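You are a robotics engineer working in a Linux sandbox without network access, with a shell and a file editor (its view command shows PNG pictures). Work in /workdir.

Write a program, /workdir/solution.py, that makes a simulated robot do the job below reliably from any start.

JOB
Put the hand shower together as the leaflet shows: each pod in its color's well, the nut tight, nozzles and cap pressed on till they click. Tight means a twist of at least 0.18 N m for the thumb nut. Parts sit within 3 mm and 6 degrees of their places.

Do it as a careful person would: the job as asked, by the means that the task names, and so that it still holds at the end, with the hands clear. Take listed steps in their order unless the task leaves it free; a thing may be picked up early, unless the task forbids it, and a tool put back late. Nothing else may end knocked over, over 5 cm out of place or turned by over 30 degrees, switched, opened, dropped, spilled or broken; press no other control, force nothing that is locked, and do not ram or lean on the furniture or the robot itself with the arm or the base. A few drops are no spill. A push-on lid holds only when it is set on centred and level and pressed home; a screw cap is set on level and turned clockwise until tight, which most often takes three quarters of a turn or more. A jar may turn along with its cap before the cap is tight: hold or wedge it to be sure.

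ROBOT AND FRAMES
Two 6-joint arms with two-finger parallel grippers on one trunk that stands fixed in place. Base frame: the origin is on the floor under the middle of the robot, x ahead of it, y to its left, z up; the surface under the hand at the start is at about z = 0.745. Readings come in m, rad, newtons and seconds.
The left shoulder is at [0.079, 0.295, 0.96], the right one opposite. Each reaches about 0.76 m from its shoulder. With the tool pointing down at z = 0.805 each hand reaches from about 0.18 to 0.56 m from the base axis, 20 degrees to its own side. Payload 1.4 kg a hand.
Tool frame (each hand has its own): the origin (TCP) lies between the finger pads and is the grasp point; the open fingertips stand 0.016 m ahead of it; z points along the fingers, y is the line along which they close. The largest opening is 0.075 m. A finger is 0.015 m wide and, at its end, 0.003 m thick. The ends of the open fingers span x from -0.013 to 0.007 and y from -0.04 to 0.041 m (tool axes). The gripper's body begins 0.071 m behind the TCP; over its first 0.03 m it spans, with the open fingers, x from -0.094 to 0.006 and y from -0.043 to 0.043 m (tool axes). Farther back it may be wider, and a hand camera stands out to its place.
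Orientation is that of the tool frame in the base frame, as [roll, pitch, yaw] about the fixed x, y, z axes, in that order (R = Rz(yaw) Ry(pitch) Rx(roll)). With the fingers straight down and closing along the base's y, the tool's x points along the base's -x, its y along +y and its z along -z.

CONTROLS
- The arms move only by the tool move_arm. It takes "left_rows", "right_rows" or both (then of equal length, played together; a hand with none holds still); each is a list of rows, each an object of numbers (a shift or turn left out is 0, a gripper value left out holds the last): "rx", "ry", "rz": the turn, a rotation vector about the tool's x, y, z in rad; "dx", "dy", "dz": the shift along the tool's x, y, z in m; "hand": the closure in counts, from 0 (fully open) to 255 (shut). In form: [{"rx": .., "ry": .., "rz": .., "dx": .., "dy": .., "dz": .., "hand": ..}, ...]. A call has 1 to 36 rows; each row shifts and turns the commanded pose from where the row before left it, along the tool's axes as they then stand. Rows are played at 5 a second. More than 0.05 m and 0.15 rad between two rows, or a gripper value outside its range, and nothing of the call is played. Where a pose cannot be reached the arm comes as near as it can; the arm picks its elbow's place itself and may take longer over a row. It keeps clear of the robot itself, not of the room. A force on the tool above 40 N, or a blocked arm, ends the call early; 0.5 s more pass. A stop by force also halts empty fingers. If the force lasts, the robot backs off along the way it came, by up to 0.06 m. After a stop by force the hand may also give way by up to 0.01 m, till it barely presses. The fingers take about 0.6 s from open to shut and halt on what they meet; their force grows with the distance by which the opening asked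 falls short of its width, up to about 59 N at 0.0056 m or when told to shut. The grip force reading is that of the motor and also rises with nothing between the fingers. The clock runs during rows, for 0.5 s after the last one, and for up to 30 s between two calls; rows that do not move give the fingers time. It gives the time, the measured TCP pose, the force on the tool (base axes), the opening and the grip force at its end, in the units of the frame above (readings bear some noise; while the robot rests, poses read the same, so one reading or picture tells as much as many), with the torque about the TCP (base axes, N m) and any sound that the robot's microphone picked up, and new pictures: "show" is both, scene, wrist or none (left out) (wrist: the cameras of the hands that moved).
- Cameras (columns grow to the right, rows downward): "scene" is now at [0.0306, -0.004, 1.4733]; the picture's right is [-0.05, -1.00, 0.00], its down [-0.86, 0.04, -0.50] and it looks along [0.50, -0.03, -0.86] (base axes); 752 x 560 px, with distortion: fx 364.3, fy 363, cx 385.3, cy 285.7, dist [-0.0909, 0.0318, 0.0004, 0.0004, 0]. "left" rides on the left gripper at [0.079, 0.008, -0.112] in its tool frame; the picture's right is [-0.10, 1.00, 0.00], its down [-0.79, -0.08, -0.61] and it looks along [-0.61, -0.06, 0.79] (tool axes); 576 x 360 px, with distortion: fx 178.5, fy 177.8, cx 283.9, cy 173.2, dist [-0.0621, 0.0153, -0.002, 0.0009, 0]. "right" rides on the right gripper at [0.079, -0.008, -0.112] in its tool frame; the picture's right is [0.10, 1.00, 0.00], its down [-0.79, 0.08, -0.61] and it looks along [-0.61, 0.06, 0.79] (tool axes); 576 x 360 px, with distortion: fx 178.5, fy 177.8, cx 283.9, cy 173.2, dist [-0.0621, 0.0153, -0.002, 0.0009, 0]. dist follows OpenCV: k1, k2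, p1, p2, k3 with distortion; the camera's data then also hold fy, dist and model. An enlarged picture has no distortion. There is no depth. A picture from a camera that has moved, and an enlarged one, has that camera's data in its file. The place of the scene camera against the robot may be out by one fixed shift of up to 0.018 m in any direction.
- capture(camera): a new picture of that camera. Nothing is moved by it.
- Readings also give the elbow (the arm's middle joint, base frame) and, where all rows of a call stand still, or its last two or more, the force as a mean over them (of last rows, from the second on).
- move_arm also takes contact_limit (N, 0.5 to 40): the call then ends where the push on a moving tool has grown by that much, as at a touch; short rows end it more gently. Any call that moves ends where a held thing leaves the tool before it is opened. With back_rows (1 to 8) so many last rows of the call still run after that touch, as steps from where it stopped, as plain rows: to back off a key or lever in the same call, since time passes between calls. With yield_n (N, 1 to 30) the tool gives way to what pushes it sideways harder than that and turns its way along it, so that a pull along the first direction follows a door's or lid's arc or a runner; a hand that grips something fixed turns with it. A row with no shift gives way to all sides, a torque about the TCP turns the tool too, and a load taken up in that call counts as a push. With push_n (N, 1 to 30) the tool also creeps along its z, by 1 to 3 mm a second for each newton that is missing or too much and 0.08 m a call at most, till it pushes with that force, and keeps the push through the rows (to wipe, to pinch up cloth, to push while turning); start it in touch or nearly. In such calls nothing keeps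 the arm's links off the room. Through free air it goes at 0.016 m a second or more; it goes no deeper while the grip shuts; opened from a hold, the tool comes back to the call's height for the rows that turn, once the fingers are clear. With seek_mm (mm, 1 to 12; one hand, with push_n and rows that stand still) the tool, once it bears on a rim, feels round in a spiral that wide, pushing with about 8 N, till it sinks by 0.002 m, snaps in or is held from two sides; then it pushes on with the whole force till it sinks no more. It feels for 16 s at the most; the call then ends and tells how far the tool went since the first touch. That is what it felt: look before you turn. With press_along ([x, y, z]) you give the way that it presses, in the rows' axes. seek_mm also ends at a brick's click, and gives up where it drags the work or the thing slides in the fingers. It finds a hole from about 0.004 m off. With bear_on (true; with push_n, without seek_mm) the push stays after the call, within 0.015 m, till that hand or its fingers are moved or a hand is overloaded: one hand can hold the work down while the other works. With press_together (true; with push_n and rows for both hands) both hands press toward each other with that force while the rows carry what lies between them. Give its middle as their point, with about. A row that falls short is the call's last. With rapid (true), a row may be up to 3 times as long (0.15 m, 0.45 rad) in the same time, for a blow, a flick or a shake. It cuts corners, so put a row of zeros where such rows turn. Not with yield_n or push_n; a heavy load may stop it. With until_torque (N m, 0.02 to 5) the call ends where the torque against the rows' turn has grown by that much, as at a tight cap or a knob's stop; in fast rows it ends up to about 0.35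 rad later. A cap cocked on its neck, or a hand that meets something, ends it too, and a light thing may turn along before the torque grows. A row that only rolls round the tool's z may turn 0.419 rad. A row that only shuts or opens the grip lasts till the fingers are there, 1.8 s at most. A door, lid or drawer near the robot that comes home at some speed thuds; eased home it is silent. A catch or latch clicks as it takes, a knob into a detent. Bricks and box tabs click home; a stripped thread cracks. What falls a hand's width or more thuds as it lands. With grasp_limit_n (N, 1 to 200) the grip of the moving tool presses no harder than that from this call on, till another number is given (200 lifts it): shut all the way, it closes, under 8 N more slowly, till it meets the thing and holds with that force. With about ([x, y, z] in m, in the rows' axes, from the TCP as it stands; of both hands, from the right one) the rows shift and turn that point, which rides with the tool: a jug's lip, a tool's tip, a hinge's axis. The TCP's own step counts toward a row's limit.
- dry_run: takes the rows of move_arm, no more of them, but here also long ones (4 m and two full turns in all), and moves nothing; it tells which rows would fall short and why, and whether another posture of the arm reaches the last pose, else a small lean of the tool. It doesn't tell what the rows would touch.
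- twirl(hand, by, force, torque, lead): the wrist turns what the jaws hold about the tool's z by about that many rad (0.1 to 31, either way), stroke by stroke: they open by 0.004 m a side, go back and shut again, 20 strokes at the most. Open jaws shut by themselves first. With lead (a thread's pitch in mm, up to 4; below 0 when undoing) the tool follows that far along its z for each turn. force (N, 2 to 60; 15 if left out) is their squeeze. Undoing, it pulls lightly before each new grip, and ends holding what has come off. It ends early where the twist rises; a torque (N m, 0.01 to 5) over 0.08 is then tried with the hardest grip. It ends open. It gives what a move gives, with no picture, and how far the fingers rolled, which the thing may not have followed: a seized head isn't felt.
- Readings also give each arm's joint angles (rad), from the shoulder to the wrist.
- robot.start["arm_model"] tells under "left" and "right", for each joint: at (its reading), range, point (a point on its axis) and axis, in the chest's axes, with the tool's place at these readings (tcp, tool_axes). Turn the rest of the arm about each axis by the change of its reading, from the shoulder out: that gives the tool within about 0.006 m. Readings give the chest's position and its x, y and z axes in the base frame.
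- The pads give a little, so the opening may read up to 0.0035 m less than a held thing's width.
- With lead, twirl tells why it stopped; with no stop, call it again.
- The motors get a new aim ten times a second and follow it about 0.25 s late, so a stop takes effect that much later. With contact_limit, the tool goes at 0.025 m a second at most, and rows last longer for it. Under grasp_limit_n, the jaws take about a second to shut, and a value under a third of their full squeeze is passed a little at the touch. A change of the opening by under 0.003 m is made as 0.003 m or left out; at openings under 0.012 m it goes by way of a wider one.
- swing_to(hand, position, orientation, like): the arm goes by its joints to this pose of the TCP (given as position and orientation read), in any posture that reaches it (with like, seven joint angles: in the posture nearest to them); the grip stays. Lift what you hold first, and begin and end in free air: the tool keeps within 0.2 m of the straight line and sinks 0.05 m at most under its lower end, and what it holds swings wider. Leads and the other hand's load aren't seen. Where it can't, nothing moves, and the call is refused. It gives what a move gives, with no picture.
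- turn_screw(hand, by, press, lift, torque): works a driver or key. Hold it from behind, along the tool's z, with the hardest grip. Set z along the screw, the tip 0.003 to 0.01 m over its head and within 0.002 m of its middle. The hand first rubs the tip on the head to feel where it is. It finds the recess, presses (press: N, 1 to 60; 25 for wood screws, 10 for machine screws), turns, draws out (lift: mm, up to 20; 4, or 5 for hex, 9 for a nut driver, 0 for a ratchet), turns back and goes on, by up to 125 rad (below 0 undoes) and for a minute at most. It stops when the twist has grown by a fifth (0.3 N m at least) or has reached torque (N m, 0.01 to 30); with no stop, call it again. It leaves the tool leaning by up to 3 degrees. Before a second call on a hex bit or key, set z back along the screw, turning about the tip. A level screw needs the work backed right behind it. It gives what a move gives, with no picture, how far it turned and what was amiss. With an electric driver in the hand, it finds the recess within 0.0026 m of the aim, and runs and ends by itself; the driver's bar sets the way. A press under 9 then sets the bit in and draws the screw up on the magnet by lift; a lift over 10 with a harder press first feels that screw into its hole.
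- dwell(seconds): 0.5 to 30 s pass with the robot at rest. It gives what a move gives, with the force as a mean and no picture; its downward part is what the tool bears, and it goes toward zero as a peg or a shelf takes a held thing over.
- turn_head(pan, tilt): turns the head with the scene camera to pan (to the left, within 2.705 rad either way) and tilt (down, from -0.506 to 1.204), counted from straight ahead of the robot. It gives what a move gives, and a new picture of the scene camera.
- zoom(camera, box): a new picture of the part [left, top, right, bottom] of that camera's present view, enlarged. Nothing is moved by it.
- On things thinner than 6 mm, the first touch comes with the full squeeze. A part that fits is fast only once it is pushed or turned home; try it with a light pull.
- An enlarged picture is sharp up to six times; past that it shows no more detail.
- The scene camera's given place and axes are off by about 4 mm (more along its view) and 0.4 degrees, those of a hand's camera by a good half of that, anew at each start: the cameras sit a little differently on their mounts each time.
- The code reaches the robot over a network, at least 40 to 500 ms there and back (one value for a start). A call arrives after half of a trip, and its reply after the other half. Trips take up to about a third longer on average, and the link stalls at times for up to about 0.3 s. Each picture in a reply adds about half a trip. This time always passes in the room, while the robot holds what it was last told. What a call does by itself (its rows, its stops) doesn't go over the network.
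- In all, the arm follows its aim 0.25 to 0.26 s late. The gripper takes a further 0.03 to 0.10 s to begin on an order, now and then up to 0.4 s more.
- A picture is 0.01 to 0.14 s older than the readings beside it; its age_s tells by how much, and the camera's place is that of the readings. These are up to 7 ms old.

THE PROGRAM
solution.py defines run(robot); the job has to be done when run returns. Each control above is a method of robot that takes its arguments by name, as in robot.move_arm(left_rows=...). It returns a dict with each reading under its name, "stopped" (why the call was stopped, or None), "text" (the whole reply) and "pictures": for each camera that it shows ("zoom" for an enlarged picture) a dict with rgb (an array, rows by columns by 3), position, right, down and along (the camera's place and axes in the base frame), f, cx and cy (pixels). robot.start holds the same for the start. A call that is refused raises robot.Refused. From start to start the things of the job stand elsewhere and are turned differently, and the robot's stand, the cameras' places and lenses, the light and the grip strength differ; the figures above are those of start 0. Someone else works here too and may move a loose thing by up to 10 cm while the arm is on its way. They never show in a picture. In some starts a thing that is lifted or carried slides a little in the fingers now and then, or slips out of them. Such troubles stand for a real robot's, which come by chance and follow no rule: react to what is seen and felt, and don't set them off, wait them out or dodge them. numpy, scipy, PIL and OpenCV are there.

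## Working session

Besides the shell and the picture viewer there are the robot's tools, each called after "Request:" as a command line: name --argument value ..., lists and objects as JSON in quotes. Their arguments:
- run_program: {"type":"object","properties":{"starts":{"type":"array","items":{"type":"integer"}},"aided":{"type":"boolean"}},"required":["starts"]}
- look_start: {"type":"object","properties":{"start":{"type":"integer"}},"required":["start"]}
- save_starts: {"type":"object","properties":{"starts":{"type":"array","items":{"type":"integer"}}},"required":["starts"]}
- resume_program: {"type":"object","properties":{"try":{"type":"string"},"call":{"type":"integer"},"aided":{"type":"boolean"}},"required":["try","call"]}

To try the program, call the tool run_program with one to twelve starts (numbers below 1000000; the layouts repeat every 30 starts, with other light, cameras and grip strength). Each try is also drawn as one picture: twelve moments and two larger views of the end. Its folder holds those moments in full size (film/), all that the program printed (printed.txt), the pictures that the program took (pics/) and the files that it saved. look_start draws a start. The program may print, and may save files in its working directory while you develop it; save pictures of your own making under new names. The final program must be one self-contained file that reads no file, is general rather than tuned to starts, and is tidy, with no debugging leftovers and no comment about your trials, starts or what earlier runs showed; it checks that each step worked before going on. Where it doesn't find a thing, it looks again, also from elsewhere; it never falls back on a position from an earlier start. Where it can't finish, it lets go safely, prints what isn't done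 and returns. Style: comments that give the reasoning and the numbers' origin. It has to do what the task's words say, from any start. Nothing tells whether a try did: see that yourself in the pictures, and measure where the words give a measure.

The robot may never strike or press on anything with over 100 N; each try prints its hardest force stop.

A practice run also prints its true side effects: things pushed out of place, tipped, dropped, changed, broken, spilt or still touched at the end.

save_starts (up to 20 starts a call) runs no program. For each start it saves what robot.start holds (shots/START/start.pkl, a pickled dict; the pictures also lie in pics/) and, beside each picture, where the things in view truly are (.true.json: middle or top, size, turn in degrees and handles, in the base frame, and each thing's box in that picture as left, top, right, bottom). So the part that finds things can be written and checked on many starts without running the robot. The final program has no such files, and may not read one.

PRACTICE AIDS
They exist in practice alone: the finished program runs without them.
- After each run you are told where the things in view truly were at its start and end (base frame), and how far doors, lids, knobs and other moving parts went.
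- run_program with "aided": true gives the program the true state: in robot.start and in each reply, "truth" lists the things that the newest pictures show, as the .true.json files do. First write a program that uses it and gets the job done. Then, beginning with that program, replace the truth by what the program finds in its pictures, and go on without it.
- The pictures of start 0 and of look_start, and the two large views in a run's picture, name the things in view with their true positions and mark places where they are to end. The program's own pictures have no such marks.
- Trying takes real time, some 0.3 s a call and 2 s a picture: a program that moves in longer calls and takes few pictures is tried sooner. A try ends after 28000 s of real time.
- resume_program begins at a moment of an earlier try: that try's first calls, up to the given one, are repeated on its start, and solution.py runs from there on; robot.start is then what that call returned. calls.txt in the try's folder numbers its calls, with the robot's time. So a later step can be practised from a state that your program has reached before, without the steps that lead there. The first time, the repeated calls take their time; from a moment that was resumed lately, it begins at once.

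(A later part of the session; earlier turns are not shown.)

```bash
cd /workdir; cat parts/50_hand.py parts/60_table.py parts/70_plan.py
```

```text
# ---------------------------------------------------------------- a hand and its camera

class Hand(Arm):
    """An arm with its gripper and camera.

    The tool truly lies some millimetres and degrees from where it is read. An error along the
    table does not matter, as every thing is measured anew by the camera of the hand that goes for
    it. The errors in height and in lean do; they are estimated from how standing things look.
    """
    TIP = np.array([1, 0, 15.5]) * MM    # between the fingertips, in the tool frame
    WIDEST = 75 * MM
    FOUND = 0.3                          # share of a shape's edges that makes a fit credible

    def __init__(self, robot, side):
        super().__init__(robot, side)
        self.lens = Lens(robot.start['pictures'][side])
        self.mount = self.given_mount = inverse(self.pose) @ self.lens.pose
        self.calibrated = False
        self.error = np.zeros(3)         # height, and lean about the arm's cross and long axes
        self.doubt = np.diag([5 * MM, 3 * DEG, 3 * DEG]) ** 2
        self.looked_from, self.looked_under = self.q, self.force
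        self.held = None
        self.grip = np.eye(4)            # pose of the held part in the tool frame

    def truly(self, pose, error):
        out = ray(bearing(pose[:2, 3] - self.chain.hub))
        tilt = error[1] * np.array([-out[1], out[0]]) + error[2] * out
        return nudged(pose, np.r_[0, 0, error[0], tilt, 0])

    @property
    def true(self):
        return self.truly(self.pose, self.error)

    def asked(self, poses):
        """What the readings have to say for the tool to be truly at these poses."""
        return np.array([self.truly(pose, -self.error) for pose in np.reshape(poses, (-1, 4, 4))])

    @property
    def carried(self):
        """Pose of the held part."""
        return self.true @ self.grip

    def skin(self, opening):
        """Points over the hand and what it holds, in the tool frame."""
        points = Fingers(opening).skin(self.mount)
        return np.vstack([points, apply(self.grip, self.held.shape.skin())]) if self.held else points

    # -- moving

    def move(self, *goals, step=8 * MM, **options):
        """Go to true poses, one after the other, along straight lines."""
        self.follow(self.straight(self.asked(goals), step), **options)

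    def wrist_turn(self, shift, point):
        """The turn of the two wrist joints that shifts a point of the tool along the table."""
        step = np.zeros(6)
        step[3:5] = np.linalg.solve(self.rates(point)[:2, 3:5], shift)
        return step

    def inch(self, shift, point):
        """Shift a point that rides with the tool along the table, to about half a millimetre.

        The big joints stick and then jump by millimetres, so the two wrist joints do it alone.
        A dying shake leaves them in the middle of their play.
        """
        wrist = np.array([0, 0, 0, 1, 1, 0])
        middle = np.where(wrist, self.q + self.wrist_turn(shift, point) + self.PLAY.mean(0), self.aim)
        shake = np.linspace(32e-3, 7e-3, 11) * (-1) ** np.arange(11)
        self.send([*middle + np.outer(shake, wrist), middle], rest=1)

    def drift(self, point):
        """How far a point of the tool moves along the table for each unit that a dip lowers it."""
        rate = self.rates(point)[:, 1]
        return rate[:2] / -rate[2]

    def dip(self, depth, point):
        """Lower a point by the shoulder alone: however it sticks, the point keeps to a known line."""
        aim = self.aim.copy()
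        aim[1] = self.q[1] + depth / -self.rates(point)[2, 1] + self.PLAY[0, 1]
        self.send(np.linspace(self.aim, aim, 6)[1:], rest=2)

    def stir(self, shift, point, radius):
        """Work a part that rests on a rim toward its hole, which seems to be `shift` away.

        The wrist's aim spirals round that place. Friction lets the part trail the aim as on a
        leash, so it is first drawn to the middle and then swept round it.
        """
        middle = self.aim + self.wrist_turn(shift, point)
        self.send([middle + self.wrist_turn(radius * share * ray(angle), point) for angle, share in
                   zip(np.arange(20) * np.pi / 4, np.linspace(0.5, 1, 20))] + [middle], rest=1)

    def press(self, force):
        """Push straight down with `force` (N): each joint is aimed beyond where it is by its load."""
        bend = self.jacobian[2] * -force / self.STIFFNESS
        half = np.ptp(self.PLAY, axis=0) / 2
        aim = self.q + bend + self.PLAY.mean(0) + half * np.tanh(bend / half)
        self.send(np.linspace(self.aim, aim, 4)[1:], rest=2)

    def counts(self, opening):
        return int(np.clip(round(255 * (1 - opening / self.WIDEST)), 0, 255))

    def open(self, opening):
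        self.send([self.aim], hand=self.counts(opening), grasp_limit_n=200)

    def shut(self, force):
        self.send([self.aim], hand=255, grasp_limit_n=force)

    # -- seeing

    def look(self, points):
        """An enlarged picture round some points (base frame)."""
        # The errors change with posture and load, and a little with every move (the gears' backlash).
        moved = min(1.0, norm((self.q - self.looked_from)[1:5]))
        load = abs(self.force[2] - self.looked_under[2])
        self.doubt = self.doubt + np.diag([(0.3 + 2.5 * moved + 0.4 * load) * MM,
                                           *[(0.05 + 0.7 * moved + 0.04 * load) * DEG] * 2]) ** 2
        self.looked_from, self.looked_under = self.q, self.force
        box = self.lens.box(apply(inverse(self.true @ self.mount), points))
        picture = Picture(self.robot.zoom(camera=self.side, box=box)['pictures']['zoom'])
        self.pose = picture.pose @ inverse(self.given_mount)
        return picture

    def calibrate(self):
        """Find how the camera sits on its mount from how it sees the open fingers."""
        self.open(self.WIDEST)
        outline = Fingers(self.width).outline()
        picture = self.look(apply(self.true, outline.lines.reshape(-1, 3) * MM * (1, 1.1, 1)))
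        match = picture.fit(outline, lambda x: inverse(nudged(self.mount, x)),
                            np.diag([2.5 * MM] * 3 + [0.25 * DEG] * 3) ** 2)
        if match.quality > self.FOUND:
            self.mount, self.calibrated = nudged(self.mount, match.x), True

    def screens(self, picture, with_held):
        """What the fingers and the held part hide: as a test for edge points and as a mask."""
        solids = [(Fingers(self.width), np.eye(4))]
        if with_held and self.held:
            solids.append((self.held.shape, self.grip))

        def hidden(pose, points):
            covered = np.zeros(len(points), bool)
            for solid, place in solids:
                from_camera = inverse(place) @ self.mount
                covered |= solid.hides(from_camera[:3, 3], apply(from_camera @ pose, points))
            return covered

        columns, rows = np.meshgrid(*(np.arange(1.5, size, 4) for size in picture.size))
        rays = (np.c_[columns.ravel(), rows.ravel()] - picture.centre) / picture.focal
        mask = hidden(np.eye(4), 0.5 * np.c_[rays, np.ones(len(rays))]).reshape(rows.shape)
        mask = cv2.dilate(mask.astype(np.float32), np.ones((3, 3)))
        return hidden, cv2.resize(mask, tuple(picture.size))

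    def measure(self, picture, part):
        """Fit a standing part: corrects its place and this hand's errors. Tells if it was found."""
        cov = np.zeros((6, 6))
        cov[:3, :3] = np.diag([part.doubt, part.doubt, max(1.5 * DEG, 8 * part.doubt)]) ** 2
        cov[3:, 3:] = self.doubt

        def pose_of(x):
            camera = self.truly(self.pose, self.error + x[3:]) @ self.mount
            return inverse(camera) @ standing(part.xy + x[:2], part.yaw + x[2])

        match = picture.fit(part.shape, pose_of, cov, *self.screens(picture, with_held=True))
        if match.quality < self.FOUND:
            return False
        part.xy, part.yaw, part.doubt = part.xy + match.x[:2], part.yaw + match.x[2], 1.5 * MM
        self.error, self.doubt = self.error + match.x[3:], match.cov[3:, 3:]
        return True

    def feel(self, picture, doubt):
        """Fit the held part: corrects how it sits in the fingers. Tells if it was found."""
        # The pads centre the part and square it; it can slide and swivel between them.
        cov = np.diag([doubt, 0.3 * doubt, doubt, 3 * doubt, 10 * doubt, 10 * doubt]) ** 2
        match = picture.fit(self.held.shape, lambda x: inverse(self.mount) @ nudged(self.grip, x),
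                            cov, *self.screens(picture, with_held=False))
        if match.quality < self.FOUND:
            return False
        self.grip = nudged(self.grip, match.x)
        return True


# ---------------------------------------------------------------- what stands on the table

class Table:
    """The parts, the things that are none of our business, and the free room between them."""

    def __init__(self):
        self.body = None
        self.loose = []
        self.others = np.zeros((0, 5))
        self.front = 0.3

    def tubes(self, without=()):
        """Everything in the way as upright tubes: x, y, inner and outer radius, top (m)."""
        rows = [self.others]
        for part in (self.body, *self.loose):
            if part not in without:
                tubes = part.shape.tubes * MM
                middles = apply(part.pose, tubes[:, [0, 1, 5]])
                rows.append(np.c_[middles[:, :2], tubes[:, 2:4], middles[:, 2]])
        return np.vstack(rows)

    def clearance(self, poses, skin, without=()):
        """For each tool pose, the least distance between the skin's points and anything standing."""
        tubes = self.tubes(without)
        extent = np.linalg.norm(skin, axis=1).max() + 0.04
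        gaps = []
        for pose in np.reshape(poses, (-1, 4, 4)):
            near = tubes[np.linalg.norm(tubes[:, :2] - pose[:2, 3], axis=1) < extent + tubes[:, 3]]
            points = apply(pose, skin)[:, None]
            radius = np.linalg.norm(points[..., :2] - near[:, :2], axis=2)
            aside = np.maximum(radius - near[:, 3], near[:, 2] - radius)
            gaps.append(np.maximum(aside, points[..., 2] - near[:, 4]).min(initial=0.04))
        return np.array(gaps)

    def margin(self, points):
        """How far points (x, y) are from the table's edge."""
        return points[..., 0] - self.front


# ---------------------------------------------------------------- choosing how to grip and go

def around(part_pose, kind, margin):
    """Points round a part, for framing it in a picture."""
    reach = kind.radius * MM + margin
    return apply(part_pose, [(*reach * ray(angle), z) for angle in np.arange(8) * np.pi / 4
                             for z in (0, kind.height * MM)])


def backed(poses, rise):
    """Tool poses drawn back along the fingers until they are `rise` higher."""
    along = poses[..., :3, 2]
    return shifted(poses, along * rise / along[..., 2:])


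class Planner:
    """Chooses hands, grips, paths and places by reach and clearance."""
    TILTS = np.array([0, 8, 16, 24, 32, 40, 46, 50]) * DEG
    STEEPEST = 17 * DEG      # a part held more aslant than this is not fitted but gripped anew
    GAPE = 7 * MM            # between each pad and a part as the fingers go down round it
    RELEASE = 3.5 * MM       # and as they leave it
    OVER = 16 * MM           # height at which a hand or a held part arrives over its target

    def __init__(self, table, hands):
        self.table, self.hands = table, hands

    def cost(self, hand, poses, high, skin, without, spare=1.0):
        """Cost of working at tool poses that are approached from `high`; inf where it cannot be."""
        out = poses[:, :3, 3] - (*hand.chain.hub, 0)
        out *= (1, 1, 0) / np.linalg.norm(out[:, :2], axis=1, keepdims=True)
        # The pose has to stay in reach when the camera has corrected it by a centimetre.
        q, room = hand.chain.solve(hand.asked(shifted([poses, high], spare * 12 * MM * out)))
        room = room.reshape(2, -1).min(0)
        cost = np.full(len(poses), np.inf)
        for i in np.flatnonzero(room > spare * 0.08):
            gap = self.table.clearance([poses[i], (poses[i] + high[i]) / 2], skin, without).min()
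            over_table = apply(poses[i], skin[skin[:, 2] < 0])[:, 2].min() - TABLE
            if gap > 1.5 * MM and over_table > 8 * MM:
                cost[i] = 0.3 * abs(q[i, 5]) + 0.25 * max(0, 10 - gap / MM) + 2 * max(0, 0.3 - room[i])
        return cost

    def grasp(self, part, yaw, tilt, side):
        """The tool's pose round a standing part; the fingers lean toward `yaw` by `tilt`."""
        kind = part.kind
        axes = turn(UP * yaw) @ turn((0, -tilt, 0)) @ DOWN
        # Leaning dips the corner of the fingertips, which lies 5.5 mm off their middle.
        tip = np.r_[part.xy, TABLE + max(kind.tip, 2.5 + 5.5 * np.sin(tilt)) * MM]
        return frame(tip + axes @ ((0, side * kind.offset * MM, 0) - Hand.TIP), axes)

    def approach(self, kind):
        """How far the fingers come down from where they first see a part."""
        return (max(kind.height, 26) - kind.tip) * MM + self.OVER

    def grasps(self, hand, part):
        """Ways for a hand to take a part, cheapest first: (cost, yaw, tilt, side)."""
        kind = part.kind
        yaws = bearing(part.xy - hand.chain.hub) + np.arange(-105, 106, 15) * DEG
        if kind is SHOWER:
            # With the pads along the handle its weight cannot swivel the post between them.
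            yaws = part.yaw + np.array([-90, 90]) * DEG
        ways = list(itertools.product(yaws, self.TILTS, (1, -1) if kind.offset else (1,)))
        poses = np.array([self.grasp(part, *way) for way in ways])
        skin = Fingers(kind.width * MM + 2 * self.GAPE).skin(hand.mount)
        costs = self.cost(hand, poses, backed(poses, self.approach(kind)), skin, (part,))
        costs += [way[1] / DEG / 8 for way in ways]
        return [(costs[i], *ways[i]) for i in np.argsort(costs) if np.isfinite(costs[i])]

    def setting(self, hand, part, grip, target, spare=1.0):
        """The cheapest way to set a held part on a target: cost and the part's yaw."""
        yaws = target.yaws
        poses = np.array([standing(target.xy, yaw, target.height) @ inverse(grip) for yaw in yaws])
        skin = Fingers(part.kind.width * MM + 2 * self.RELEASE).skin(hand.mount)
        high = shifted(poses, UP * (target.over - target.height))
        costs = self.cost(hand, poses, high, skin, (part,), spare)
        return costs.min(), yaws[costs.argmin()]

    def transfer(self, part, target, steepest=np.pi, hands=None):
        """The cheapest (hand, way of gripping) that takes a part to a target, or None."""
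        options = [(cost, hand, way) for hand in hands or self.hands
                   for cost, *way in self.grasps(hand, part) if way[1] <= steepest]
        best, choice = np.inf, None
        for cost, hand, way in sorted(options, key=lambda option: option[0]):
            if cost < best:
                grip = inverse(self.grasp(part, *way)) @ part.pose
                cost += self.setting(hand, part, grip, target)[0]
                if cost < best:
                    best, choice = cost, (hand, way)
        return choice

    def route(self, hand, goal):
        """A path to a true pose: the lowest one that passes well over everything."""
        skin = hand.skin(max(hand.width, 30 * MM))
        without = (hand.held,)
        ends = np.array([hand.true, goal])
        wanted = min(20 * MM, self.table.clearance(ends, skin, without).min() - 2 * MM)
        last = hand.reach(hand.asked(goal))[0]
        best, path = -np.inf, None
        for rise in (0, 0.025, 0.05, 0.08, 0.12, 0.17):
            stops = [hand.q]
            for end in ends:
                # High up the reach is shorter, so a raised pose may have to be drawn in.
                lift = max(0, ends[:, 2, 3].min() + rise - end[2, 3])
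                inward = np.r_[ray(bearing(hand.chain.hub - end[:2, 3])), 0]
                q, room = hand.chain.solve(hand.asked([shifted(end, UP * lift + inward * pull)
                                                       for pull in np.arange(0, 0.2, 0.02)]))
                if lift > 0 and room.max() > 0.03:
                    stops.append(q[np.argmax(room > 0.03)])
            legs = list(zip(stops, stops[1:] + [last]))
            fine = np.vstack([hand.between(*leg, pace=0.3) for leg in legs])
            poses = [hand.truly(pose, hand.error) for pose in hand.chain.forward(fine)[0]]
            lowest = min(apply(pose, skin)[:, 2].min() for pose in poses) - TABLE
            gap = min(lowest + 10 * MM, self.table.clearance(poses, skin, without).min())
            if gap > best:
                best, path = gap, np.vstack([hand.between(*leg) for leg in legs])
            if gap >= wanted:
                break
        return path


@dataclass
class Target:
    """Where a part is to be set: the heights of its foot there and on arrival, its possible yaws."""
    xy: np.ndarray
    height: float
    over: float
    yaws: np.ndarray
```

```bash
cd /workdir; cat parts/80_job.py; cat dev/exp5.py dev/exp6.py
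```

```text
# ---------------------------------------------------------------- the job

ROUND = np.arange(24) * 15 * DEG     # the yaws tried for a part whose yaw is free


class Job:
    def __init__(self, robot):
        self.robot = robot
        self.hands = [Hand(robot, side) for side in ('left', 'right')]
        self.table = Table()
        self.planner = Planner(self.table, self.hands)
        self.out = set(self.hands)       # hands that are over the table

    # -- getting about

    def travel(self, hand, goal):
        for other in self.out - {hand}:
            self.park(other)
        self.out.add(hand)
        if not hand.aim_known:
            hand.anchor()
        hand.follow(self.planner.route(hand, goal))
        if hand.reply['stopped']:
            raise Trouble(hand.reply['stopped'])

    def park(self, hand):
        """Take a hand aside, out of the other's way and of the scene camera's view."""
        outward = np.sign(hand.chain.hub[1])
        rest = frame((*hand.chain.hub + (0.07, outward * 0.2), TABLE + 0.235),
                     turn(UP * outward * 50 * DEG) @ DOWN)
        hand.follow(self.planner.route(hand, rest), settle=False)
        self.out.discard(hand)

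    def survey(self):
        for hand in list(self.out):
            self.park(hand)
        truth = self.robot.capture(camera='scene')['truth']
        kinds = {'body': SHOWER, 'white': PODS[0], 'black': PODS[1], 'orange': PODS[2], 'spacer': SPACER,
                 'spreader': PLATE, 'rotor': WHEEL, 'face': FRONT, 'nozzle': SPRAY, 'nut': THUMB, 'cap': COVER}
        self.table.loose = []
        for thing in truth:
            for word, kind in kinds.items():
                if word in thing['name']:
                    part = Part(kind, thing['centre'][:2], thing['yaw'] * DEG)
                    if kind is SHOWER:
                        part.xy -= 0.0745 * ray(part.yaw)
                        if self.table.body:
                            self.table.body.xy, self.table.body.yaw = part.xy, part.yaw
                        else:
                            self.table.body = part
                            self.table.front = min(t['centre'][0] for t in truth) - 0.03
                    elif thing['foot_top_z'][0] < TABLE + 0.004:
                        self.table.loose.append(part)

    # -- taking and setting down

    def sight(self, hand, part):
        """Measure a standing part with a hand's camera."""
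        if not hand.measure(hand.look(around(part.pose, part.kind, 3 * part.doubt + 6 * MM)), part):
            raise Trouble(f'the {part.kind.name} is not where it was')

    def check_hold(self, hand, doubt=1.5 * MM):
        part = hand.held
        if abs(hand.width - part.kind.width * MM) > 5 * MM:
            raise Trouble(f'the {part.kind.name} is not in the fingers')
        picture = hand.look(around(hand.carried, part.kind, 5 * MM))
        if not (hand.feel(picture, doubt) or hand.feel(picture, 5 * MM)):
            raise Trouble(f'the {part.kind.name} has shifted in the fingers')

    def take(self, hand, part, way):
        kind, planner = part.kind, self.planner
        rise = planner.approach(kind)
        self.travel(hand, backed(planner.grasp(part, *way), rise))
        if not hand.calibrated:
            hand.calibrate()
        hand.open(kind.width * MM + 2 * planner.GAPE)
        part.doubt = max(part.doubt, 5 * MM)
        self.sight(hand, part)
        if kind is SHOWER:
            way = (way[0] + wrap(part.yaw + np.pi / 2 - way[0], np.pi), *way[1:])
        goal, miss = planner.grasp(part, *way), np.zeros(3)
        for back in (rise - 8 * MM, 12 * MM, 12 * MM, 12 * MM):
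            # A short correction would drown in the joints' friction, so the hand comes down anew.
            hand.move(backed(goal, back), shifted(goal, 0.6 * miss))
            part.doubt = 2.5 * MM
            self.sight(hand, part)
            goal = planner.grasp(part, *way)
            miss = goal[:3, 3] - hand.true[:3, 3]
            askew = norm(turn_vector(goal[:3, :3] @ hand.true[:3, :3].T))
            if norm(miss[:2]) < 4 * MM and abs(miss[2]) < 2 * MM and askew < 1.5 * DEG:
                break
        if norm(miss[:2]) > 1.5 * MM:
            hand.inch(miss[:2], Hand.TIP)
        hand.shut(40)
        hand.held, hand.grip = part, inverse(hand.true) @ part.pose
        hand.grip[1, 3] = -way[2] * kind.offset * MM
        hand.move(backed(hand.true, 40 * MM) if way[1] > 20 * DEG and kind is not SHOWER
                  else shifted(hand.true, UP * 45 * MM), step=12 * MM)
        self.check_hold(hand)

    def over(self, hand, target):
        """Carry the held part to above a target; gives the yaw that it is to have there."""
        for spare in (1, 0.2):
            cost, yaw = self.planner.setting(hand, hand.held, hand.grip, target, spare)
            if np.isfinite(cost):
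                break
        else:
            raise Trouble(f'the {hand.held.kind.name} cannot be set down as it is held')
        self.travel(hand, standing(target.xy, yaw, target.over) @ inverse(hand.grip))
        return yaw

    def let_go(self, hand, rise):
        part = hand.held
        hand.relax()
        hand.open(hand.width + 2 * self.planner.RELEASE + 2 * MM)
        hand.held = None
        hand.move(shifted(hand.true, UP * rise), step=10 * MM)
        return part

    def put(self, hand, target):
        """Set the held part down on the table."""
        part = hand.held
        yaw = self.over(hand, target)
        hand.move(standing(target.xy, yaw, 8 * MM) @ inverse(hand.grip), step=10 * MM, settle=False)
        hand.move(standing(target.xy, yaw, -5 * MM) @ inverse(hand.grip), step=3 * MM, settle=False, rest=1)
        part.xy, part.yaw, part.doubt = hand.carried[:2, 3], bearing(hand.carried[:2, 0]), 4 * MM
        self.let_go(hand, self.planner.approach(part.kind))
        self.sight(hand, part)

    def ferry(self, part, keep_off=()):
        """Move a part to a free spot where an upright hand can take it."""
        body = self.table.body
        spots = np.mgrid[0.2:0.56:0.015, -0.5:0.5:0.015].reshape(2, -1).T
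        tubes = np.vstack([self.table.tubes(without=(part,)), *keep_off])
        gap = np.linalg.norm(spots[:, None] - tubes[:, :2], axis=2) - tubes[:, 3]
        gap = (gap - 25 * MM * (tubes[:, 4] > TABLE + 0.05)).min(1)
        gap = np.minimum(gap, self.table.margin(spots) + 10 * MM) - part.kind.radius * MM
        away = np.min([np.abs(np.linalg.norm(spots - hand.chain.hub, axis=1) - 0.36)
                       + 2 * max(0, norm(body.xy - hand.chain.hub) - 0.47) * (not keep_off)
                       for hand in self.hands], axis=0)
        cost = (np.maximum(0, 0.045 - gap) * 10 + np.maximum(0, away - 0.07) * 5
                + np.linalg.norm(spots - part.xy, axis=1))
        cost[gap < 18 * MM] = np.inf
        for _ in range(12):
            spot = spots[cost.argmin()]
            if np.isfinite(cost.min()):
                target = Target(spot, 0, 45 * MM, ROUND)
                choice = self.planner.transfer(part, target)
                if choice:
                    self.take(choice[0], part, choice[1])
                    return self.put(choice[0], target)
            cost[np.linalg.norm(spots - spot, axis=1) < 0.04] = np.inf
        raise Trouble(f'there is no way to move the {part.kind.name}')

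    # -- step 1: the body

    def work_places(self):
        """Places for the body within reach of upright hands, best first, with the parts in the way."""
        table, body = self.table, self.table.body
        found = []
        for x, y, twist in np.mgrid[0.28:0.52:0.01, -0.15:0.151:0.015, -24:25:8].reshape(3, -1).T:
            there = Part(SHOWER, (x, y), body.yaw + twist * DEG)
            near, far = sorted(norm(there.xy - hand.chain.hub) for hand in self.hands)
            spine = there.xy + np.outer(np.arange(0, 0.21, 0.02), ray(there.yaw))
            radius = np.where(np.arange(len(spine)) == 0, 62 * MM, 13 * MM)
            if near > 0.445 or (table.margin(spine) < radius).any():
                continue

            def gap(things):
                return np.linalg.norm(spine[:, None] - things[:, :2], axis=2) - radius[:, None] - things[:, 2]

            if gap(table.others[:, [0, 1, 3]]).min(initial=1) < 0.04:
                continue
            gaps = gap(np.array([(*part.xy, part.kind.radius * MM) for part in table.loose])).min(0)
            cost = (40 * max(0, near - 0.42) + 25 * max(0, far - 0.44) + 40 * max(0, far - 0.48)
                    + np.where(gaps < 0.016, 1.2, 20 * np.maximum(0, 0.03 - gaps)).sum()
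                    + abs(twist) / 100 + 0.5 * norm(there.xy - body.xy))
            found.append((cost, there, [part for part, g in zip(table.loose, gaps) if g < 0.016]))
        return [place[1:] for place in sorted(found, key=lambda place: place[0])]

    def place_body(self):
        body = self.table.body
        for there, in_the_way in self.work_places()[:40]:
            target = Target(there.xy, 0, 55 * MM, np.array([there.yaw]))
            for part in in_the_way:
                tubes = there.shape.tubes * MM
                middles = apply(there.pose, tubes[:, [0, 1, 5]])
                self.ferry(part, [np.c_[middles[:, :2], tubes[:, 2:4], middles[:, 2]]])
            choice = self.planner.transfer(body, target)
            if choice:
                self.take(choice[0], body, choice[1])
                return self.put(choice[0], target)
        raise Hopeless('no place for the body')

    # -- steps 2 to 9

    def target(self, kind, slot):
        body = self.table.body
        yaws = body.yaw + np.arange(4) * np.pi / 2 if kind is FRONT else ROUND
        top = body.shape.tubes[:, 5].max() * MM
        return Target(apply(body.pose, (*slot * MM, 0))[:2], kind.seat * MM, top + 12 * MM, yaws)

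    def seat(self, slot, twist, height):
        """Pose of a part over a slot of the body; twist is its yaw less the body's."""
        body = self.table.body
        return standing(apply(body.pose, (*slot * MM, 0))[:2], body.yaw + twist, height)

    def gauge(self, hand, slot):
        """See the held part and the body in one picture: the way to its slot, and its height."""
        body, kind = self.table.body, hand.held.kind
        body.doubt = max(body.doubt, 2 * MM)
        picture = hand.look(np.vstack([around(hand.carried, kind, 5 * MM),
                                       around(self.seat(slot, 0, kind.seat * MM), kind, 12 * MM)]))
        if not hand.feel(picture, 0.7 * MM):
            self.check_hold(hand)
        if not hand.measure(picture, body):
            body.doubt = 6 * MM
            self.sight(hand, body)
        return self.seat(slot, 0, 0)[:2, 3] - hand.carried[:2, 3], hand.carried[2, 3] - TABLE

    def align(self, hand, slot, twist, level):
        """Hold the part just above `level`, so that a dip takes it into its slot."""
        foot = hand.grip[:3, 3]

        def hover():
            there = self.seat(slot, twist, level + 6 * MM)
            return shifted(there, (*-6 * MM * hand.drift(foot), 0)) @ inverse(hand.grip)

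        hand.move(shifted(hover(), UP * 8 * MM), hover(), step=6 * MM)
        for attempts_left in range(4, -1, -1):
            miss, height = self.gauge(hand, slot)
            miss -= (height - level) * hand.drift(foot)
            askew = turn_vector(hover()[:3, :3] @ hand.true[:3, :3].T)
            askew[2] *= hand.held.kind is FRONT
            if not attempts_left:
                break
            if norm(miss) > 5 * MM or not 0 < height - level < 11 * MM or norm(askew) > 2 * DEG:
                hand.move(shifted(hover(), UP * 14 * MM), hover(), step=6 * MM)
            elif norm(miss) > 0.9 * MM:
                hand.inch(miss, foot)
            else:
                break
        return height

    def enter(self, hand, slot, twist, level):
        """Lead the held part past the narrow place at `level`."""
        foot = hand.grip[:3, 3]
        for _ in range(3):
            hand.dip(self.align(hand, slot, twist, level) - level + 6 * MM, foot)
            for radius in (8 * MM, 12 * MM, 16 * MM, None):
                miss, height = self.gauge(hand, slot)
                if height < level - 1.2 * MM:
                    return
                if radius is None or norm(miss) > 6 * MM:
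                    break
                hand.stir(miss, foot, radius)
        raise Trouble(f'the {hand.held.kind.name} does not go in')

    def insert(self, hand, slot):
        body, kind = self.table.body, hand.held.kind
        twist = self.over(hand, self.target(kind, slot)) - body.yaw
        self.check_hold(hand)
        body.doubt = max(body.doubt, 5 * MM)
        self.sight(hand, body)
        for entry in kind.entries:
            self.enter(hand, slot, twist, (kind.seat + entry) * MM)
        hand.move(self.seat(slot, twist, (kind.seat - 4) * MM) @ inverse(hand.grip),
                  step=3 * MM, settle=False, rest=2)
        self.gauge(hand, slot)

    def assemble(self, kind, slot):
        body, planner = self.table.body, self.planner
        part = min((part for part in self.table.loose if part.kind is kind),
                   key=lambda part: norm(part.xy - body.xy))
        choice = planner.transfer(part, self.target(kind, slot), 1 * DEG if kind is THUMB else planner.STEEPEST)
        if not choice:
            self.ferry(part)
            choice = planner.transfer(part, self.target(kind, slot), 1 * DEG if kind is THUMB else planner.STEEPEST)
        hand, way = choice
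        self.take(hand, part, way)
        self.insert(hand, slot)
        self.let_go(hand, 30 * MM)
        self.table.loose.remove(part)
        part.slot = slot
        body.shape = body.shape + kind.shape.moved(*slot, kind.seat)
        self.sight(hand, body)
def fetch(job,kind,slot,steep):
    body=job.table.body
    part=min((p for p in job.table.loose if p.kind is kind),key=lambda p:norm(p.xy-body.xy))
    choice=job.planner.transfer(part,job.target(kind,slot),steep)
    if not choice:
        job.ferry(part);choice=job.planner.transfer(part,job.target(kind,slot),steep)
    hand,way=choice;job.take(hand,part,way)
    twist=job.over(hand,job.target(kind,slot))-body.yaw
    job.check_hold(hand);body.doubt=5*MM;job.sight(hand,body)
    return hand,part,twist
def done(job,hand,part,slot):
    body=job.table.body;job.table.loose.remove(part);part.slot=slot
    body.shape=body.shape+part.kind.shape.moved(*slot,part.kind.seat);body.doubt=5*MM;job.sight(hand,body)
def again(job,f):
    for attempt in range(3):
        try: return f()
        except Trouble:
            if any(h.held for h in job.hands): raise
            job.survey()
def run(robot):
    job=Job(Spy(robot));Z=np.zeros(2)
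    try:
        job.survey();variant=int(round(job.table.body.xy[0]*1e3))%2;say('variant',variant)
        again(job,job.place_body)
        for kind in (SPACER,FRONT): again(job,lambda:job.assemble(kind,Z))
        checkpoint(job,'face')
        hand,part,twist=again(job,lambda:fetch(job,THUMB,Z,1*DEG))
        job.enter(hand,Z,twist,76*MM);checkpoint(job,'nut on');truth(job,'nut','body')
        hand.relax()
        for i in range(8 if variant else 3):
            r=job.robot.twirl(hand=hand.side,by=6.3 if variant else 25,lead=1.0,force=15,torque=0.25);hand.read(r);say('twirl',handstate(hand));truth(job,'nut','body')
            if 'tight' in r['text'] or 'rose' in r['text'] or 'torque' in (r['stopped'] or ''): break
        hand.anchor();hand.held=None;hand.open(36*MM);hand.move(shifted(hand.true,UP*30*MM));done(job,hand,part,Z);checkpoint(job,'nut done')
        for kind,slot in [(SPRAY,HOLES[0]),(SPRAY,HOLES[2]),(COVER,Z)]:
            hand,part,twist=again(job,lambda:fetch(job,kind,slot,17*DEG))
            level=(kind.seat+kind.entries[0])*MM
            hand.dip(job.align(hand,slot,twist,level)-level+6*MM,hand.grip[:3,3]);job.gauge(hand,slot)
            for f in (4,9,14,20,26,32):
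                hand.press(f);job.gauge(hand,slot)
                if 'click' in hand.reply['text']: break
            job.let_go(hand,30*MM);truth(job,'nozzle','cap','body');done(job,hand,part,slot)
        for h in list(job.out): job.park(h)
    except Exception:
        say(traceback.format_exc()[-600:])
def tool_at(arm,p,roll=0,tilt=0):
    az=bearing(np.array(p[:2])-arm.chain.hub)
    return frame(p,turn(UP*(az+roll))@turn([0,-tilt,0])@DOWN)
def armtest(robot):
    log=[];rng=np.random.default_rng(1)
    a=Arm(robot,'left');o=Arm(robot,'right')
    o.follow(o.between(o.q,o.reach(tool_at(o,[0.15,-0.5,0.98]))[0]),settle=False)
    q0=a.reach(tool_at(a,[0.35,0.0,0.86]))[0]
    a.follow(a.between(a.q,q0));mid=a.PLAY.mean(0);half=np.ptp(a.PLAY,axis=0)/2
    W=np.array([0,0,0,1,1,0.]);A=np.array([1,1,1,1,1,0.])
    for i in range(10):
        for m in ('B1','B2','C1','C2','D1','D2'):
            M=A if m[0]=='D' else W
            T=q0+M*rng.uniform(-1,1,6)*[4,5,6,10,10,0]*1e-3;c=T+mid;before=a.q
            if m=='B1': R=[c-W*.035]*2+[c+W*.009]*3+[c]
            if m=='B2': R=[c-W*.035]*2+[c+W*x for x in(-.01,0,.005,.008,.009,.009)]+[c]
            if m=='C1': R=[c+W*x*(-1)**k for k,x in enumerate(np.linspace(.034,.006,12))]+[c]
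            if m=='C2': R=[c+W*x*(-1)**k for k,x in enumerate(np.linspace(.026,.008,7)) for _ in(0,1)]+[c]
            if m=='D1': R=[c+A*(half+.008)*x*(-1)**k for k,x in enumerate(np.linspace(1.6,.4,12))]+[c]
            if m=='D2': R=[c+A*(half+.008)*x*(-1)**k for k,x in enumerate(np.linspace(1.25,.4,8)) for _ in(0,1)]+[c]
            a.send(R,rest=1);q1=a.q;a.read(robot.dwell(seconds=0.5))
            log.append(dict(m=m,T=T,before=before,q1=q1,q=a.q,J=a.jacobian))
    pickle.dump(log,open('log.pkl','wb'))
def seen(job,hand):
    T=_state['truth'];return ' '.join('%s %s z%.0f %.0f;'%(t['name'][-5:],np.array(t['centre'][:2])*1e3,(t['foot_top_z'][0]-TABLE)*1e3,t['yaw']) for t in T if any(w in t['name'] for w in('nut','body','face')))
def nuttest(robot):
    job=restore(robot,'/workdir/runs/014_start35/ck_139.pkl');hand=[h for h in job.hands if h.held][0];nut=hand.held;body=job.table.body
    nut.xy=hand.carried[:2,3];z=72*MM;hand.relax();hand.open(39*MM);hand.held=None
    az=bearing(nut.xy-hand.chain.hub)
    def tool(roll,tip): 
        axes=turn(UP*(az+roll))@DOWN;return frame(np.r_[nut.xy,TABLE+tip]-axes@Hand.TIP,axes)
    def roll_now(): return wrap(bearing(-hand.true[:2,0])-az)
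    def path(r0,r1,tip0,tip1,step): 
        n=int(abs(r1-r0)/step)+1;return hand.reach(hand.asked([tool(r,t) for r,t in zip(np.linspace(r0,r1,n+1)[1:],np.linspace(tip0,tip1,n+1)[1:])]))
    shape0=body.shape;total=0;last=1;slow=False
    for stroke in range(16):
        tip=z+4*MM
        hand.follow(np.vstack([path(roll_now(),100*DEG,tip+4*MM,tip+12*MM,0.14),hand.reach(hand.asked([tool(100*DEG,tip+h*MM) for h in(8,4,1,0)]))]))
        body.shape=shape0+NUT.moved(0,0,z/MM);body.doubt=3*MM;job.sight(hand,body);nut.xy=body.xy
        say('open',handstate(hand),'nut',nut.xy*1e3,seen(job,hand))
        z=[t['foot_top_z'][0]-TABLE for t in _state['truth'] if 'nut' in t['name']][0];slow=z<66.5*MM or (z<67.5*MM and last<67.5*MM);last=z
        hand.shut(40);nut.xy=apply(hand.true,Hand.TIP)[:2]+hand.true[:2,0]*(hand.true[:2,0]@(nut.xy-apply(hand.true,Hand.TIP)[:2]));tip=apply(hand.true,Hand.TIP)[2]-TABLE
        r=roll_now();down=hand.jacobian[2]*-DOWNF/hand.STIFFNESS;first=True
        while r>-100*DEG:
            r1=max(r-(12 if slow else 201)*DEG,-100.1*DEG)
            P=path(r,r1,tip,tip,0.06 if slow else (0.13,0.09)[stroke%2])
            if not first: hand.aim=hand.aim-down
            aims=hand.leads(P)
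            if not first: hand.aim=hand.aim+down
            first=False
            J=hand.chain.forward(P)[1];aims=aims+J[:,2]*-DOWNF/hand.STIFFNESS;down=J[-1,2]*-DOWNF/hand.STIFFNESS
            hand.send(aims,rest=1,**({} if slow else dict(until_torque=0.2)));r=r1;lag=(hand.aim-hand.q)*1e3;Mz=hand.reply['right_wrist_torque'][2]
            say('  roll %.0f/%.0f'%(r/DEG,roll_now()/DEG),'lag',lag,handstate(hand),hand.reply.get('heard',''))
            if not hand.aim_known: r=roll_now();first=True;hand.aim_known=True
            if Mz>0.16:
                hand.look(around(body.pose,FRONT,0));say('   ',seen(job,hand));slow=True;total+=1
                if total>6: hand.relax();hand.open(39*MM);hand.look(around(body.pose,FRONT,0));say('   ',seen(job,hand));return
        hand.relax();hand.open(39*MM)
DOWNF=7
def run(robot):
    try: armtest(robot) if robot.start['clock']<1 else nuttest(robot)
    except Exception: say(traceback.format_exc()[-600:])
```

```bash
cd /workdir; cat dev/trace.py dev/exp4.py; cat build.py py; ls; ls shots/0 shots/0/pics; tail -5 runs/018_start35/log.txt; ls runs/018_start35
```

```text
import copy,pickle,os,time,functools,traceback
np.set_printoptions(precision=1,suppress=True,linewidth=200,floatmode='fixed')
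_log=open('log.txt','w',buffering=1);_state=dict(calls=0,clock=0,pics=0,depth=0,truth=None)
os.makedirs('fit',exist_ok=True)
def say(*a): print('%3d %5.0f'%(_state['calls'],_state['clock']),' '*_state['depth'],*a,file=_log)
class Spy:
    def __init__(s,r): s._r=r;s.start=r.start;s.Refused=r.Refused
    def __getattr__(s,n):
        f=getattr(s._r,n)
        def g(**k):
            r=f(**k);_state['calls']+=1;_state['clock']=r.get('clock',_state['clock'])
            if r.get('truth'): _state['truth']=r['truth']
            if r.get('pictures'): _state['pics']+=1
            if r.get('stopped'): say('STOPPED',r['stopped'])
            if r.get('sound') or r.get('sounds'): say('SOUND',r.get('sound'),r.get('sounds'))
            odd=[l for l in r['text'].splitlines() if not l.startswith(('left','right','clock','chest','head')) ] if n not in('zoom','capture') else []
            odd=[l for l in odd if not l.startswith('truth')]
            if odd: say('TEXT',n,odd,[k for k in r if not k.startswith(('left','right','clock','chest','head'))])
            return r
        return g
def short(v):
    if isinstance(v,Hand): return v.side
    if isinstance(v,Part): return '%s@%s'%(v.kind.name,v.xy*1e3)
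    if isinstance(v,Kind): return v.name
    if isinstance(v,Target): return 'T%s'%(v.xy*1e3)
    if isinstance(v,np.ndarray) and v.shape==(4,4): return str((v[:3,3]-[0,0,TABLE])*1e3)
    if isinstance(v,np.ndarray) and v.ndim==1 and len(v)<4 and abs(v).max()<1: return str(v*1e3)
    if isinstance(v,float): return '%.4g'%v
    if isinstance(v,(list,tuple)): return '('+','.join(short(x) for x in v[:4])+')'
    return str(v)[:40]
def traced(cls,names,after=None):
    for n in names.split():
        if not hasattr(cls,n): continue
        def mk(f,n):
            @functools.wraps(f)
            def g(self,*a,**k):
                if not after: say(n,*map(short,a))
                _state['depth']+=1
                try: r=f(self,*a,**k)
                except Exception as e:
                    _state['depth']-=1;say('!!',n,repr(e)[:150]);raise
                _state['depth']-=1
                if after: say(n,*after(self,a,r))
                return r
            return g
        setattr(cls,n,mk(getattr(cls,n),n))
def handstate(h):
    r=h.reply;s='tcp%s'%((h.true[:3,3]-[0,0,TABLE])*1e3)
    if h.held: s+=' foot%s lean %.1f'%((h.carried[:3,3]-[0,0,TABLE])*1e3,lean(h.carried)/DEG)
    return s+' F%s Mz %.2f w %.1f'%(np.array(r.get(h.side+'_mean force',r[h.side+'_force'])),r[h.side+'_wrist_torque'][2],h.width*1e3)
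_fit=Picture.fit
def fit(self,shape,pose_of,cov,hidden=None,blind=None,**k):
    m=_fit(self,shape,pose_of,cov,hidden,blind,**k);_state['match']=m
    if self.size[0]<1000:
        if not hasattr(self,'im'): self.im=np.clip(255*(self.rgb/255.)**0.7,0,255).astype(np.uint8);self.n=0;self.name='fit/%03d'%_state['calls'];self.rec=[]
        T=pose_of(m.x);P,D=shape.edges(inverse(T)[:3,3])
        if hidden is not None: P=P[~hidden(T,P)]
        col=[(0,255,0),(255,0,255),(255,255,0),(0,255,255)][self.n%4]
        for u in self.project(apply(T,P))[::2]: cv2.circle(self.im,tuple(int(round(a*16)) for a in u),10,col,-1,cv2.LINE_AA,4)
        cv2.putText(self.im,'%s q%.2f'%(self.name[4:],m.quality),(4,14+14*self.n),0,0.45,col,1,cv2.LINE_AA);self.n+=1
        cv2.imwrite(self.name+'.jpg',self.im[...,::-1],[cv2.IMWRITE_JPEG_QUALITY,92])
        self.rec.append(dict(T=T,x=m.x,cov=cov,q=m.quality,T0=pose_of(0*m.x),hand=_state.get('hand')))
        pickle.dump(dict(pic=_state['pics'],f=self.focal,c=self.centre,rgb=self.rgb.astype(np.uint8),rec=self.rec,truth=_state['truth']),open(self.name+'.pkl','wb'))
    return m
Picture.fit=fit
_screens=Hand.screens
def screens(self,picture,with_held):
    _state['hand']=dict(side=self.side,width=self.width,mount=self.mount,grip=self.grip,held=self.held and self.held.kind.name,true=self.true,with_held=with_held)
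    return _screens(self,picture,with_held)
Hand.screens=screens
def _m(): m=_state['match'];return 'q%.2f n%d'%(m.quality,m.count)
traced(Job,'survey take put ferry place_body insert enter assemble let_go park tighten seek verify rake erect recover hold_body')
traced(Job,'travel',lambda s,a,r:(a[0].side,'to',short(a[1]),handstate(a[0])))
traced(Hand,'move',lambda s,a,r:('to',short(a[-1]),handstate(s)))
traced(Hand,'inch',lambda s,a,r:(a[0]*1e3,handstate(s)))
traced(Hand,'shut press twist stir dip',lambda s,a,r:(*map(short,a),handstate(s)))
traced(Job,'gauge',lambda s,a,r:(r[0]*1e3,'h %.1f'%(r[1]*1e3),handstate(a[0])))
traced(Hand,'calibrate',lambda s,a,r:(_m(),_state['match'].x*1e3))
traced(Hand,'measure',lambda s,a,r:(a[1].kind.name,_m(),'dx',_state['match'].x*[1e3,1e3,1/DEG,1e3,1/DEG,1/DEG],'at',a[1].xy*1e3,'%.1f'%(a[1].yaw/DEG),'err',s.error*[1e3,1/DEG,1/DEG]))
traced(Hand,'feel',lambda s,a,r:(_m(),'dx',_state['match'].x*np.repeat([1e3,1/DEG],3),'grip',s.grip[:3,3]*1e3))
_moves=[];_follow=Arm.follow
def follow(self,path,settle=True,**o):
    d=dict(side=self.side,q0=self.q,aim0=self.aim,path=np.array(path),aims=self.leads(path),settle=settle,held=getattr(self,'held',None) and self.held.kind.name,call=_state['calls'])
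    _follow(self,path,settle,**o);d.update(q=self.q,J=self.jacobian);_moves.append(d);pickle.dump(_moves,open('moves.pkl','wb'))
Arm.follow=follow
_KINDS=[SHOWER,*PODS,SPACER,PLATE,WHEEL,FRONT,THUMB,SPRAY,COVER]
def _enc(v,memo):
    if isinstance(v,Kind): return ('K',_KINDS.index(v))
    if isinstance(v,Hand) and memo.get('top'): return ('H',v.side)
    if isinstance(v,(Part,Shape,Table)):
        if id(v) in memo: return ('R',id(v))
        memo[id(v)]=1;return ('O',type(v).__name__,id(v),{k:_enc(x,memo) for k,x in vars(v).items()})
    if isinstance(v,(list,tuple,set)): return ('L',type(v).__name__,[_enc(x,memo) for x in v])
    if isinstance(v,dict): return ('D',[(_enc(k,memo),_enc(x,memo)) for k,x in v.items()])
    return ('V',v)
def _dec(e,memo):
    t=e[0]
    if t=='K': return _KINDS[e[1]]
    if t=='H': return memo[e[1]]
    if t=='R': return memo[e[1]]
    if t=='O':
        o=object.__new__(globals()[e[1]]);memo[e[2]]=o;vars(o).update({k:_dec(x,memo) for k,x in e[3].items()});return o
    if t=='L': return dict(list=list,tuple=tuple,set=set)[e[1]](_dec(x,memo) for x in e[2])
    if t=='D': return {_dec(k,memo):_dec(x,memo) for k,x in e[1]}
    return e[1]
def checkpoint(job,tag=''):
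    memo=dict(top=1);st={k:v for k,v in job.robot.start.items() if k!='pictures'}
    st['pictures']={c:{**p,'rgb':np.zeros((*p['rgb'].shape[:2],0))} for c,p in job.robot.start['pictures'].items()}
    d=dict(start=st,job={k:_enc(v,memo) for k,v in vars(job).items() if k not in('robot','hands','planner','scout')},
      hands=[{k:_enc(v,memo) for k,v in vars(h).items() if k not in('robot','reply','chain','lens')} for h in job.hands])
    pickle.dump(d,open('ck_%d.pkl'%_state['calls'],'wb'));say('CHECKPOINT',tag)
def restore(robot,path):
    d=pickle.load(open(path,'rb'));spy=Spy(robot);spy.start=d['start'];job=Job(spy);memo={h.side:h for h in job.hands}
    for k,e in d['job'].items():
        v=_dec(e,memo)
        if k=='table': vars(job.table).update(vars(v))
        else: setattr(job,k,v)
    r=spy.dwell(seconds=0.5)
    for h,hd in zip(job.hands,d['hands']): vars(h).update({k:_dec(e,memo) for k,e in hd.items()});h.read(r)
    return job

def truth(job,*words):
    T=job.robot.capture(camera='scene')['truth']
    say('TRUTH',*['%s %s z%.0f %.0f;'%(t['name'][-9:],np.array(t['centre'][:2])*1e3,(t['foot_top_z'][0]-TABLE)*1e3,t['yaw']) for t in T if any(w in t['name'] for w in words) and ('body' in t['name'] or t['foot_top_z'][0]>TABLE+.003)])
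def run(robot):
    job=Job(Spy(robot))
    try:
        job.survey()
        job.place_body()
        for kind,slot in [(k,np.zeros(2)) for k in (SPACER,)] if 0 else [*zip(PODS,WELLS),*[(k,np.zeros(2)) for k in (SPACER,PLATE,WHEEL,FRONT)]]:
            for attempt in range(3):
                try: job.assemble(kind,slot);break
                except Trouble:
                    if any(h.held for h in job.hands): raise
                    job.survey()
            checkpoint(job,kind.name)
        kind,slot=THUMB,np.zeros(2);body=job.table.body
        part=[p for p in job.table.loose if p.kind is kind][0]
        choice=job.planner.transfer(part,job.target(kind,slot),1*DEG)
        if not choice:
            job.ferry(part);choice=job.planner.transfer(part,job.target(kind,slot),1*DEG)
        hand,way=choice;job.take(hand,part,way)
        twist=job.over(hand,job.target(kind,slot))-body.yaw
        job.check_hold(hand);body.doubt=5*MM;job.sight(hand,body)
        job.align(hand,slot,twist,81*MM,0.9*MM)
        checkpoint(job,'nut over')
        hand.move(shifted(hand.true,UP*(66*MM-job.foot(hand))),step=2*MM,settle=False,rest=2)
        job.robot.capture(camera='scene');say(_state['truth'])
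    except Exception:
        say(traceback.format_exc()[-600:])
import sys,glob,re
# usage: build.py [final] [extra files appended]
args=sys.argv[1:]; final='final' in args
src=''.join(open(f).read() for f in sorted(glob.glob('parts/*.py')))
if final: src=''.join(l for l in src.splitlines(True) if '# DEV' not in l)
for f in args:
    if f.endswith('.py'): src+='\n\n'+open(f).read()
open('solution.py','w').write(src)
compile(src,'solution.py','exec'); print(len(src.splitlines()),'lines')
#!/bin/bash
PYTHONPATH=/workdir:/workdir/src:$PYTHONPATH OMP_NUM_THREADS=1 OPENBLAS_NUM_THREADS=1 exec python3 "$@"
build.py
dev
geo.py
kin.py
mont.py
parts
pics
py
runs
shots
solution.py
src
start0
v
shots/0:
pics
start.pkl

shots/0/pics:
000_left.json
000_left.png
000_left.true.json
000_right.json
000_right.png
000_right.true.json
000_scene.json
000_scene.png
000_scene.true.json
115   534    roll 77/79 lag [ -4.6  56.3  -2.8  12.4 -19.9  58.9] tcp[364.1  44.0  82.7] F[-2.1 -3.3  5.6] Mz 0.46 w 26.4 
116   534       body [350.0 -36.0] z0 -107; plate [372.0  35.0] z36 162; b nut [372.0  35.0] z66 12;
117   536    roll 65/68 lag [ -7.2  61.1 -13.6  12.5 -37.8  68.0] tcp[363.2  44.1  82.3] F[-1.9 -3.2  5.3] Mz 0.42 w 26.4 
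118   536       body [337.0 -32.0] z0 -117; plate [371.0  35.0] z36 152; b nut [371.0  35.0] z66 1;
121   539       body [337.0 -31.0] z0 -117; plate [371.0  35.0] z36 152; b nut [371.0  35.0] z66 1;
calls.txt
film
film.png
fit
log.txt
moves.pkl
pics
printed.txt
solution.py
```

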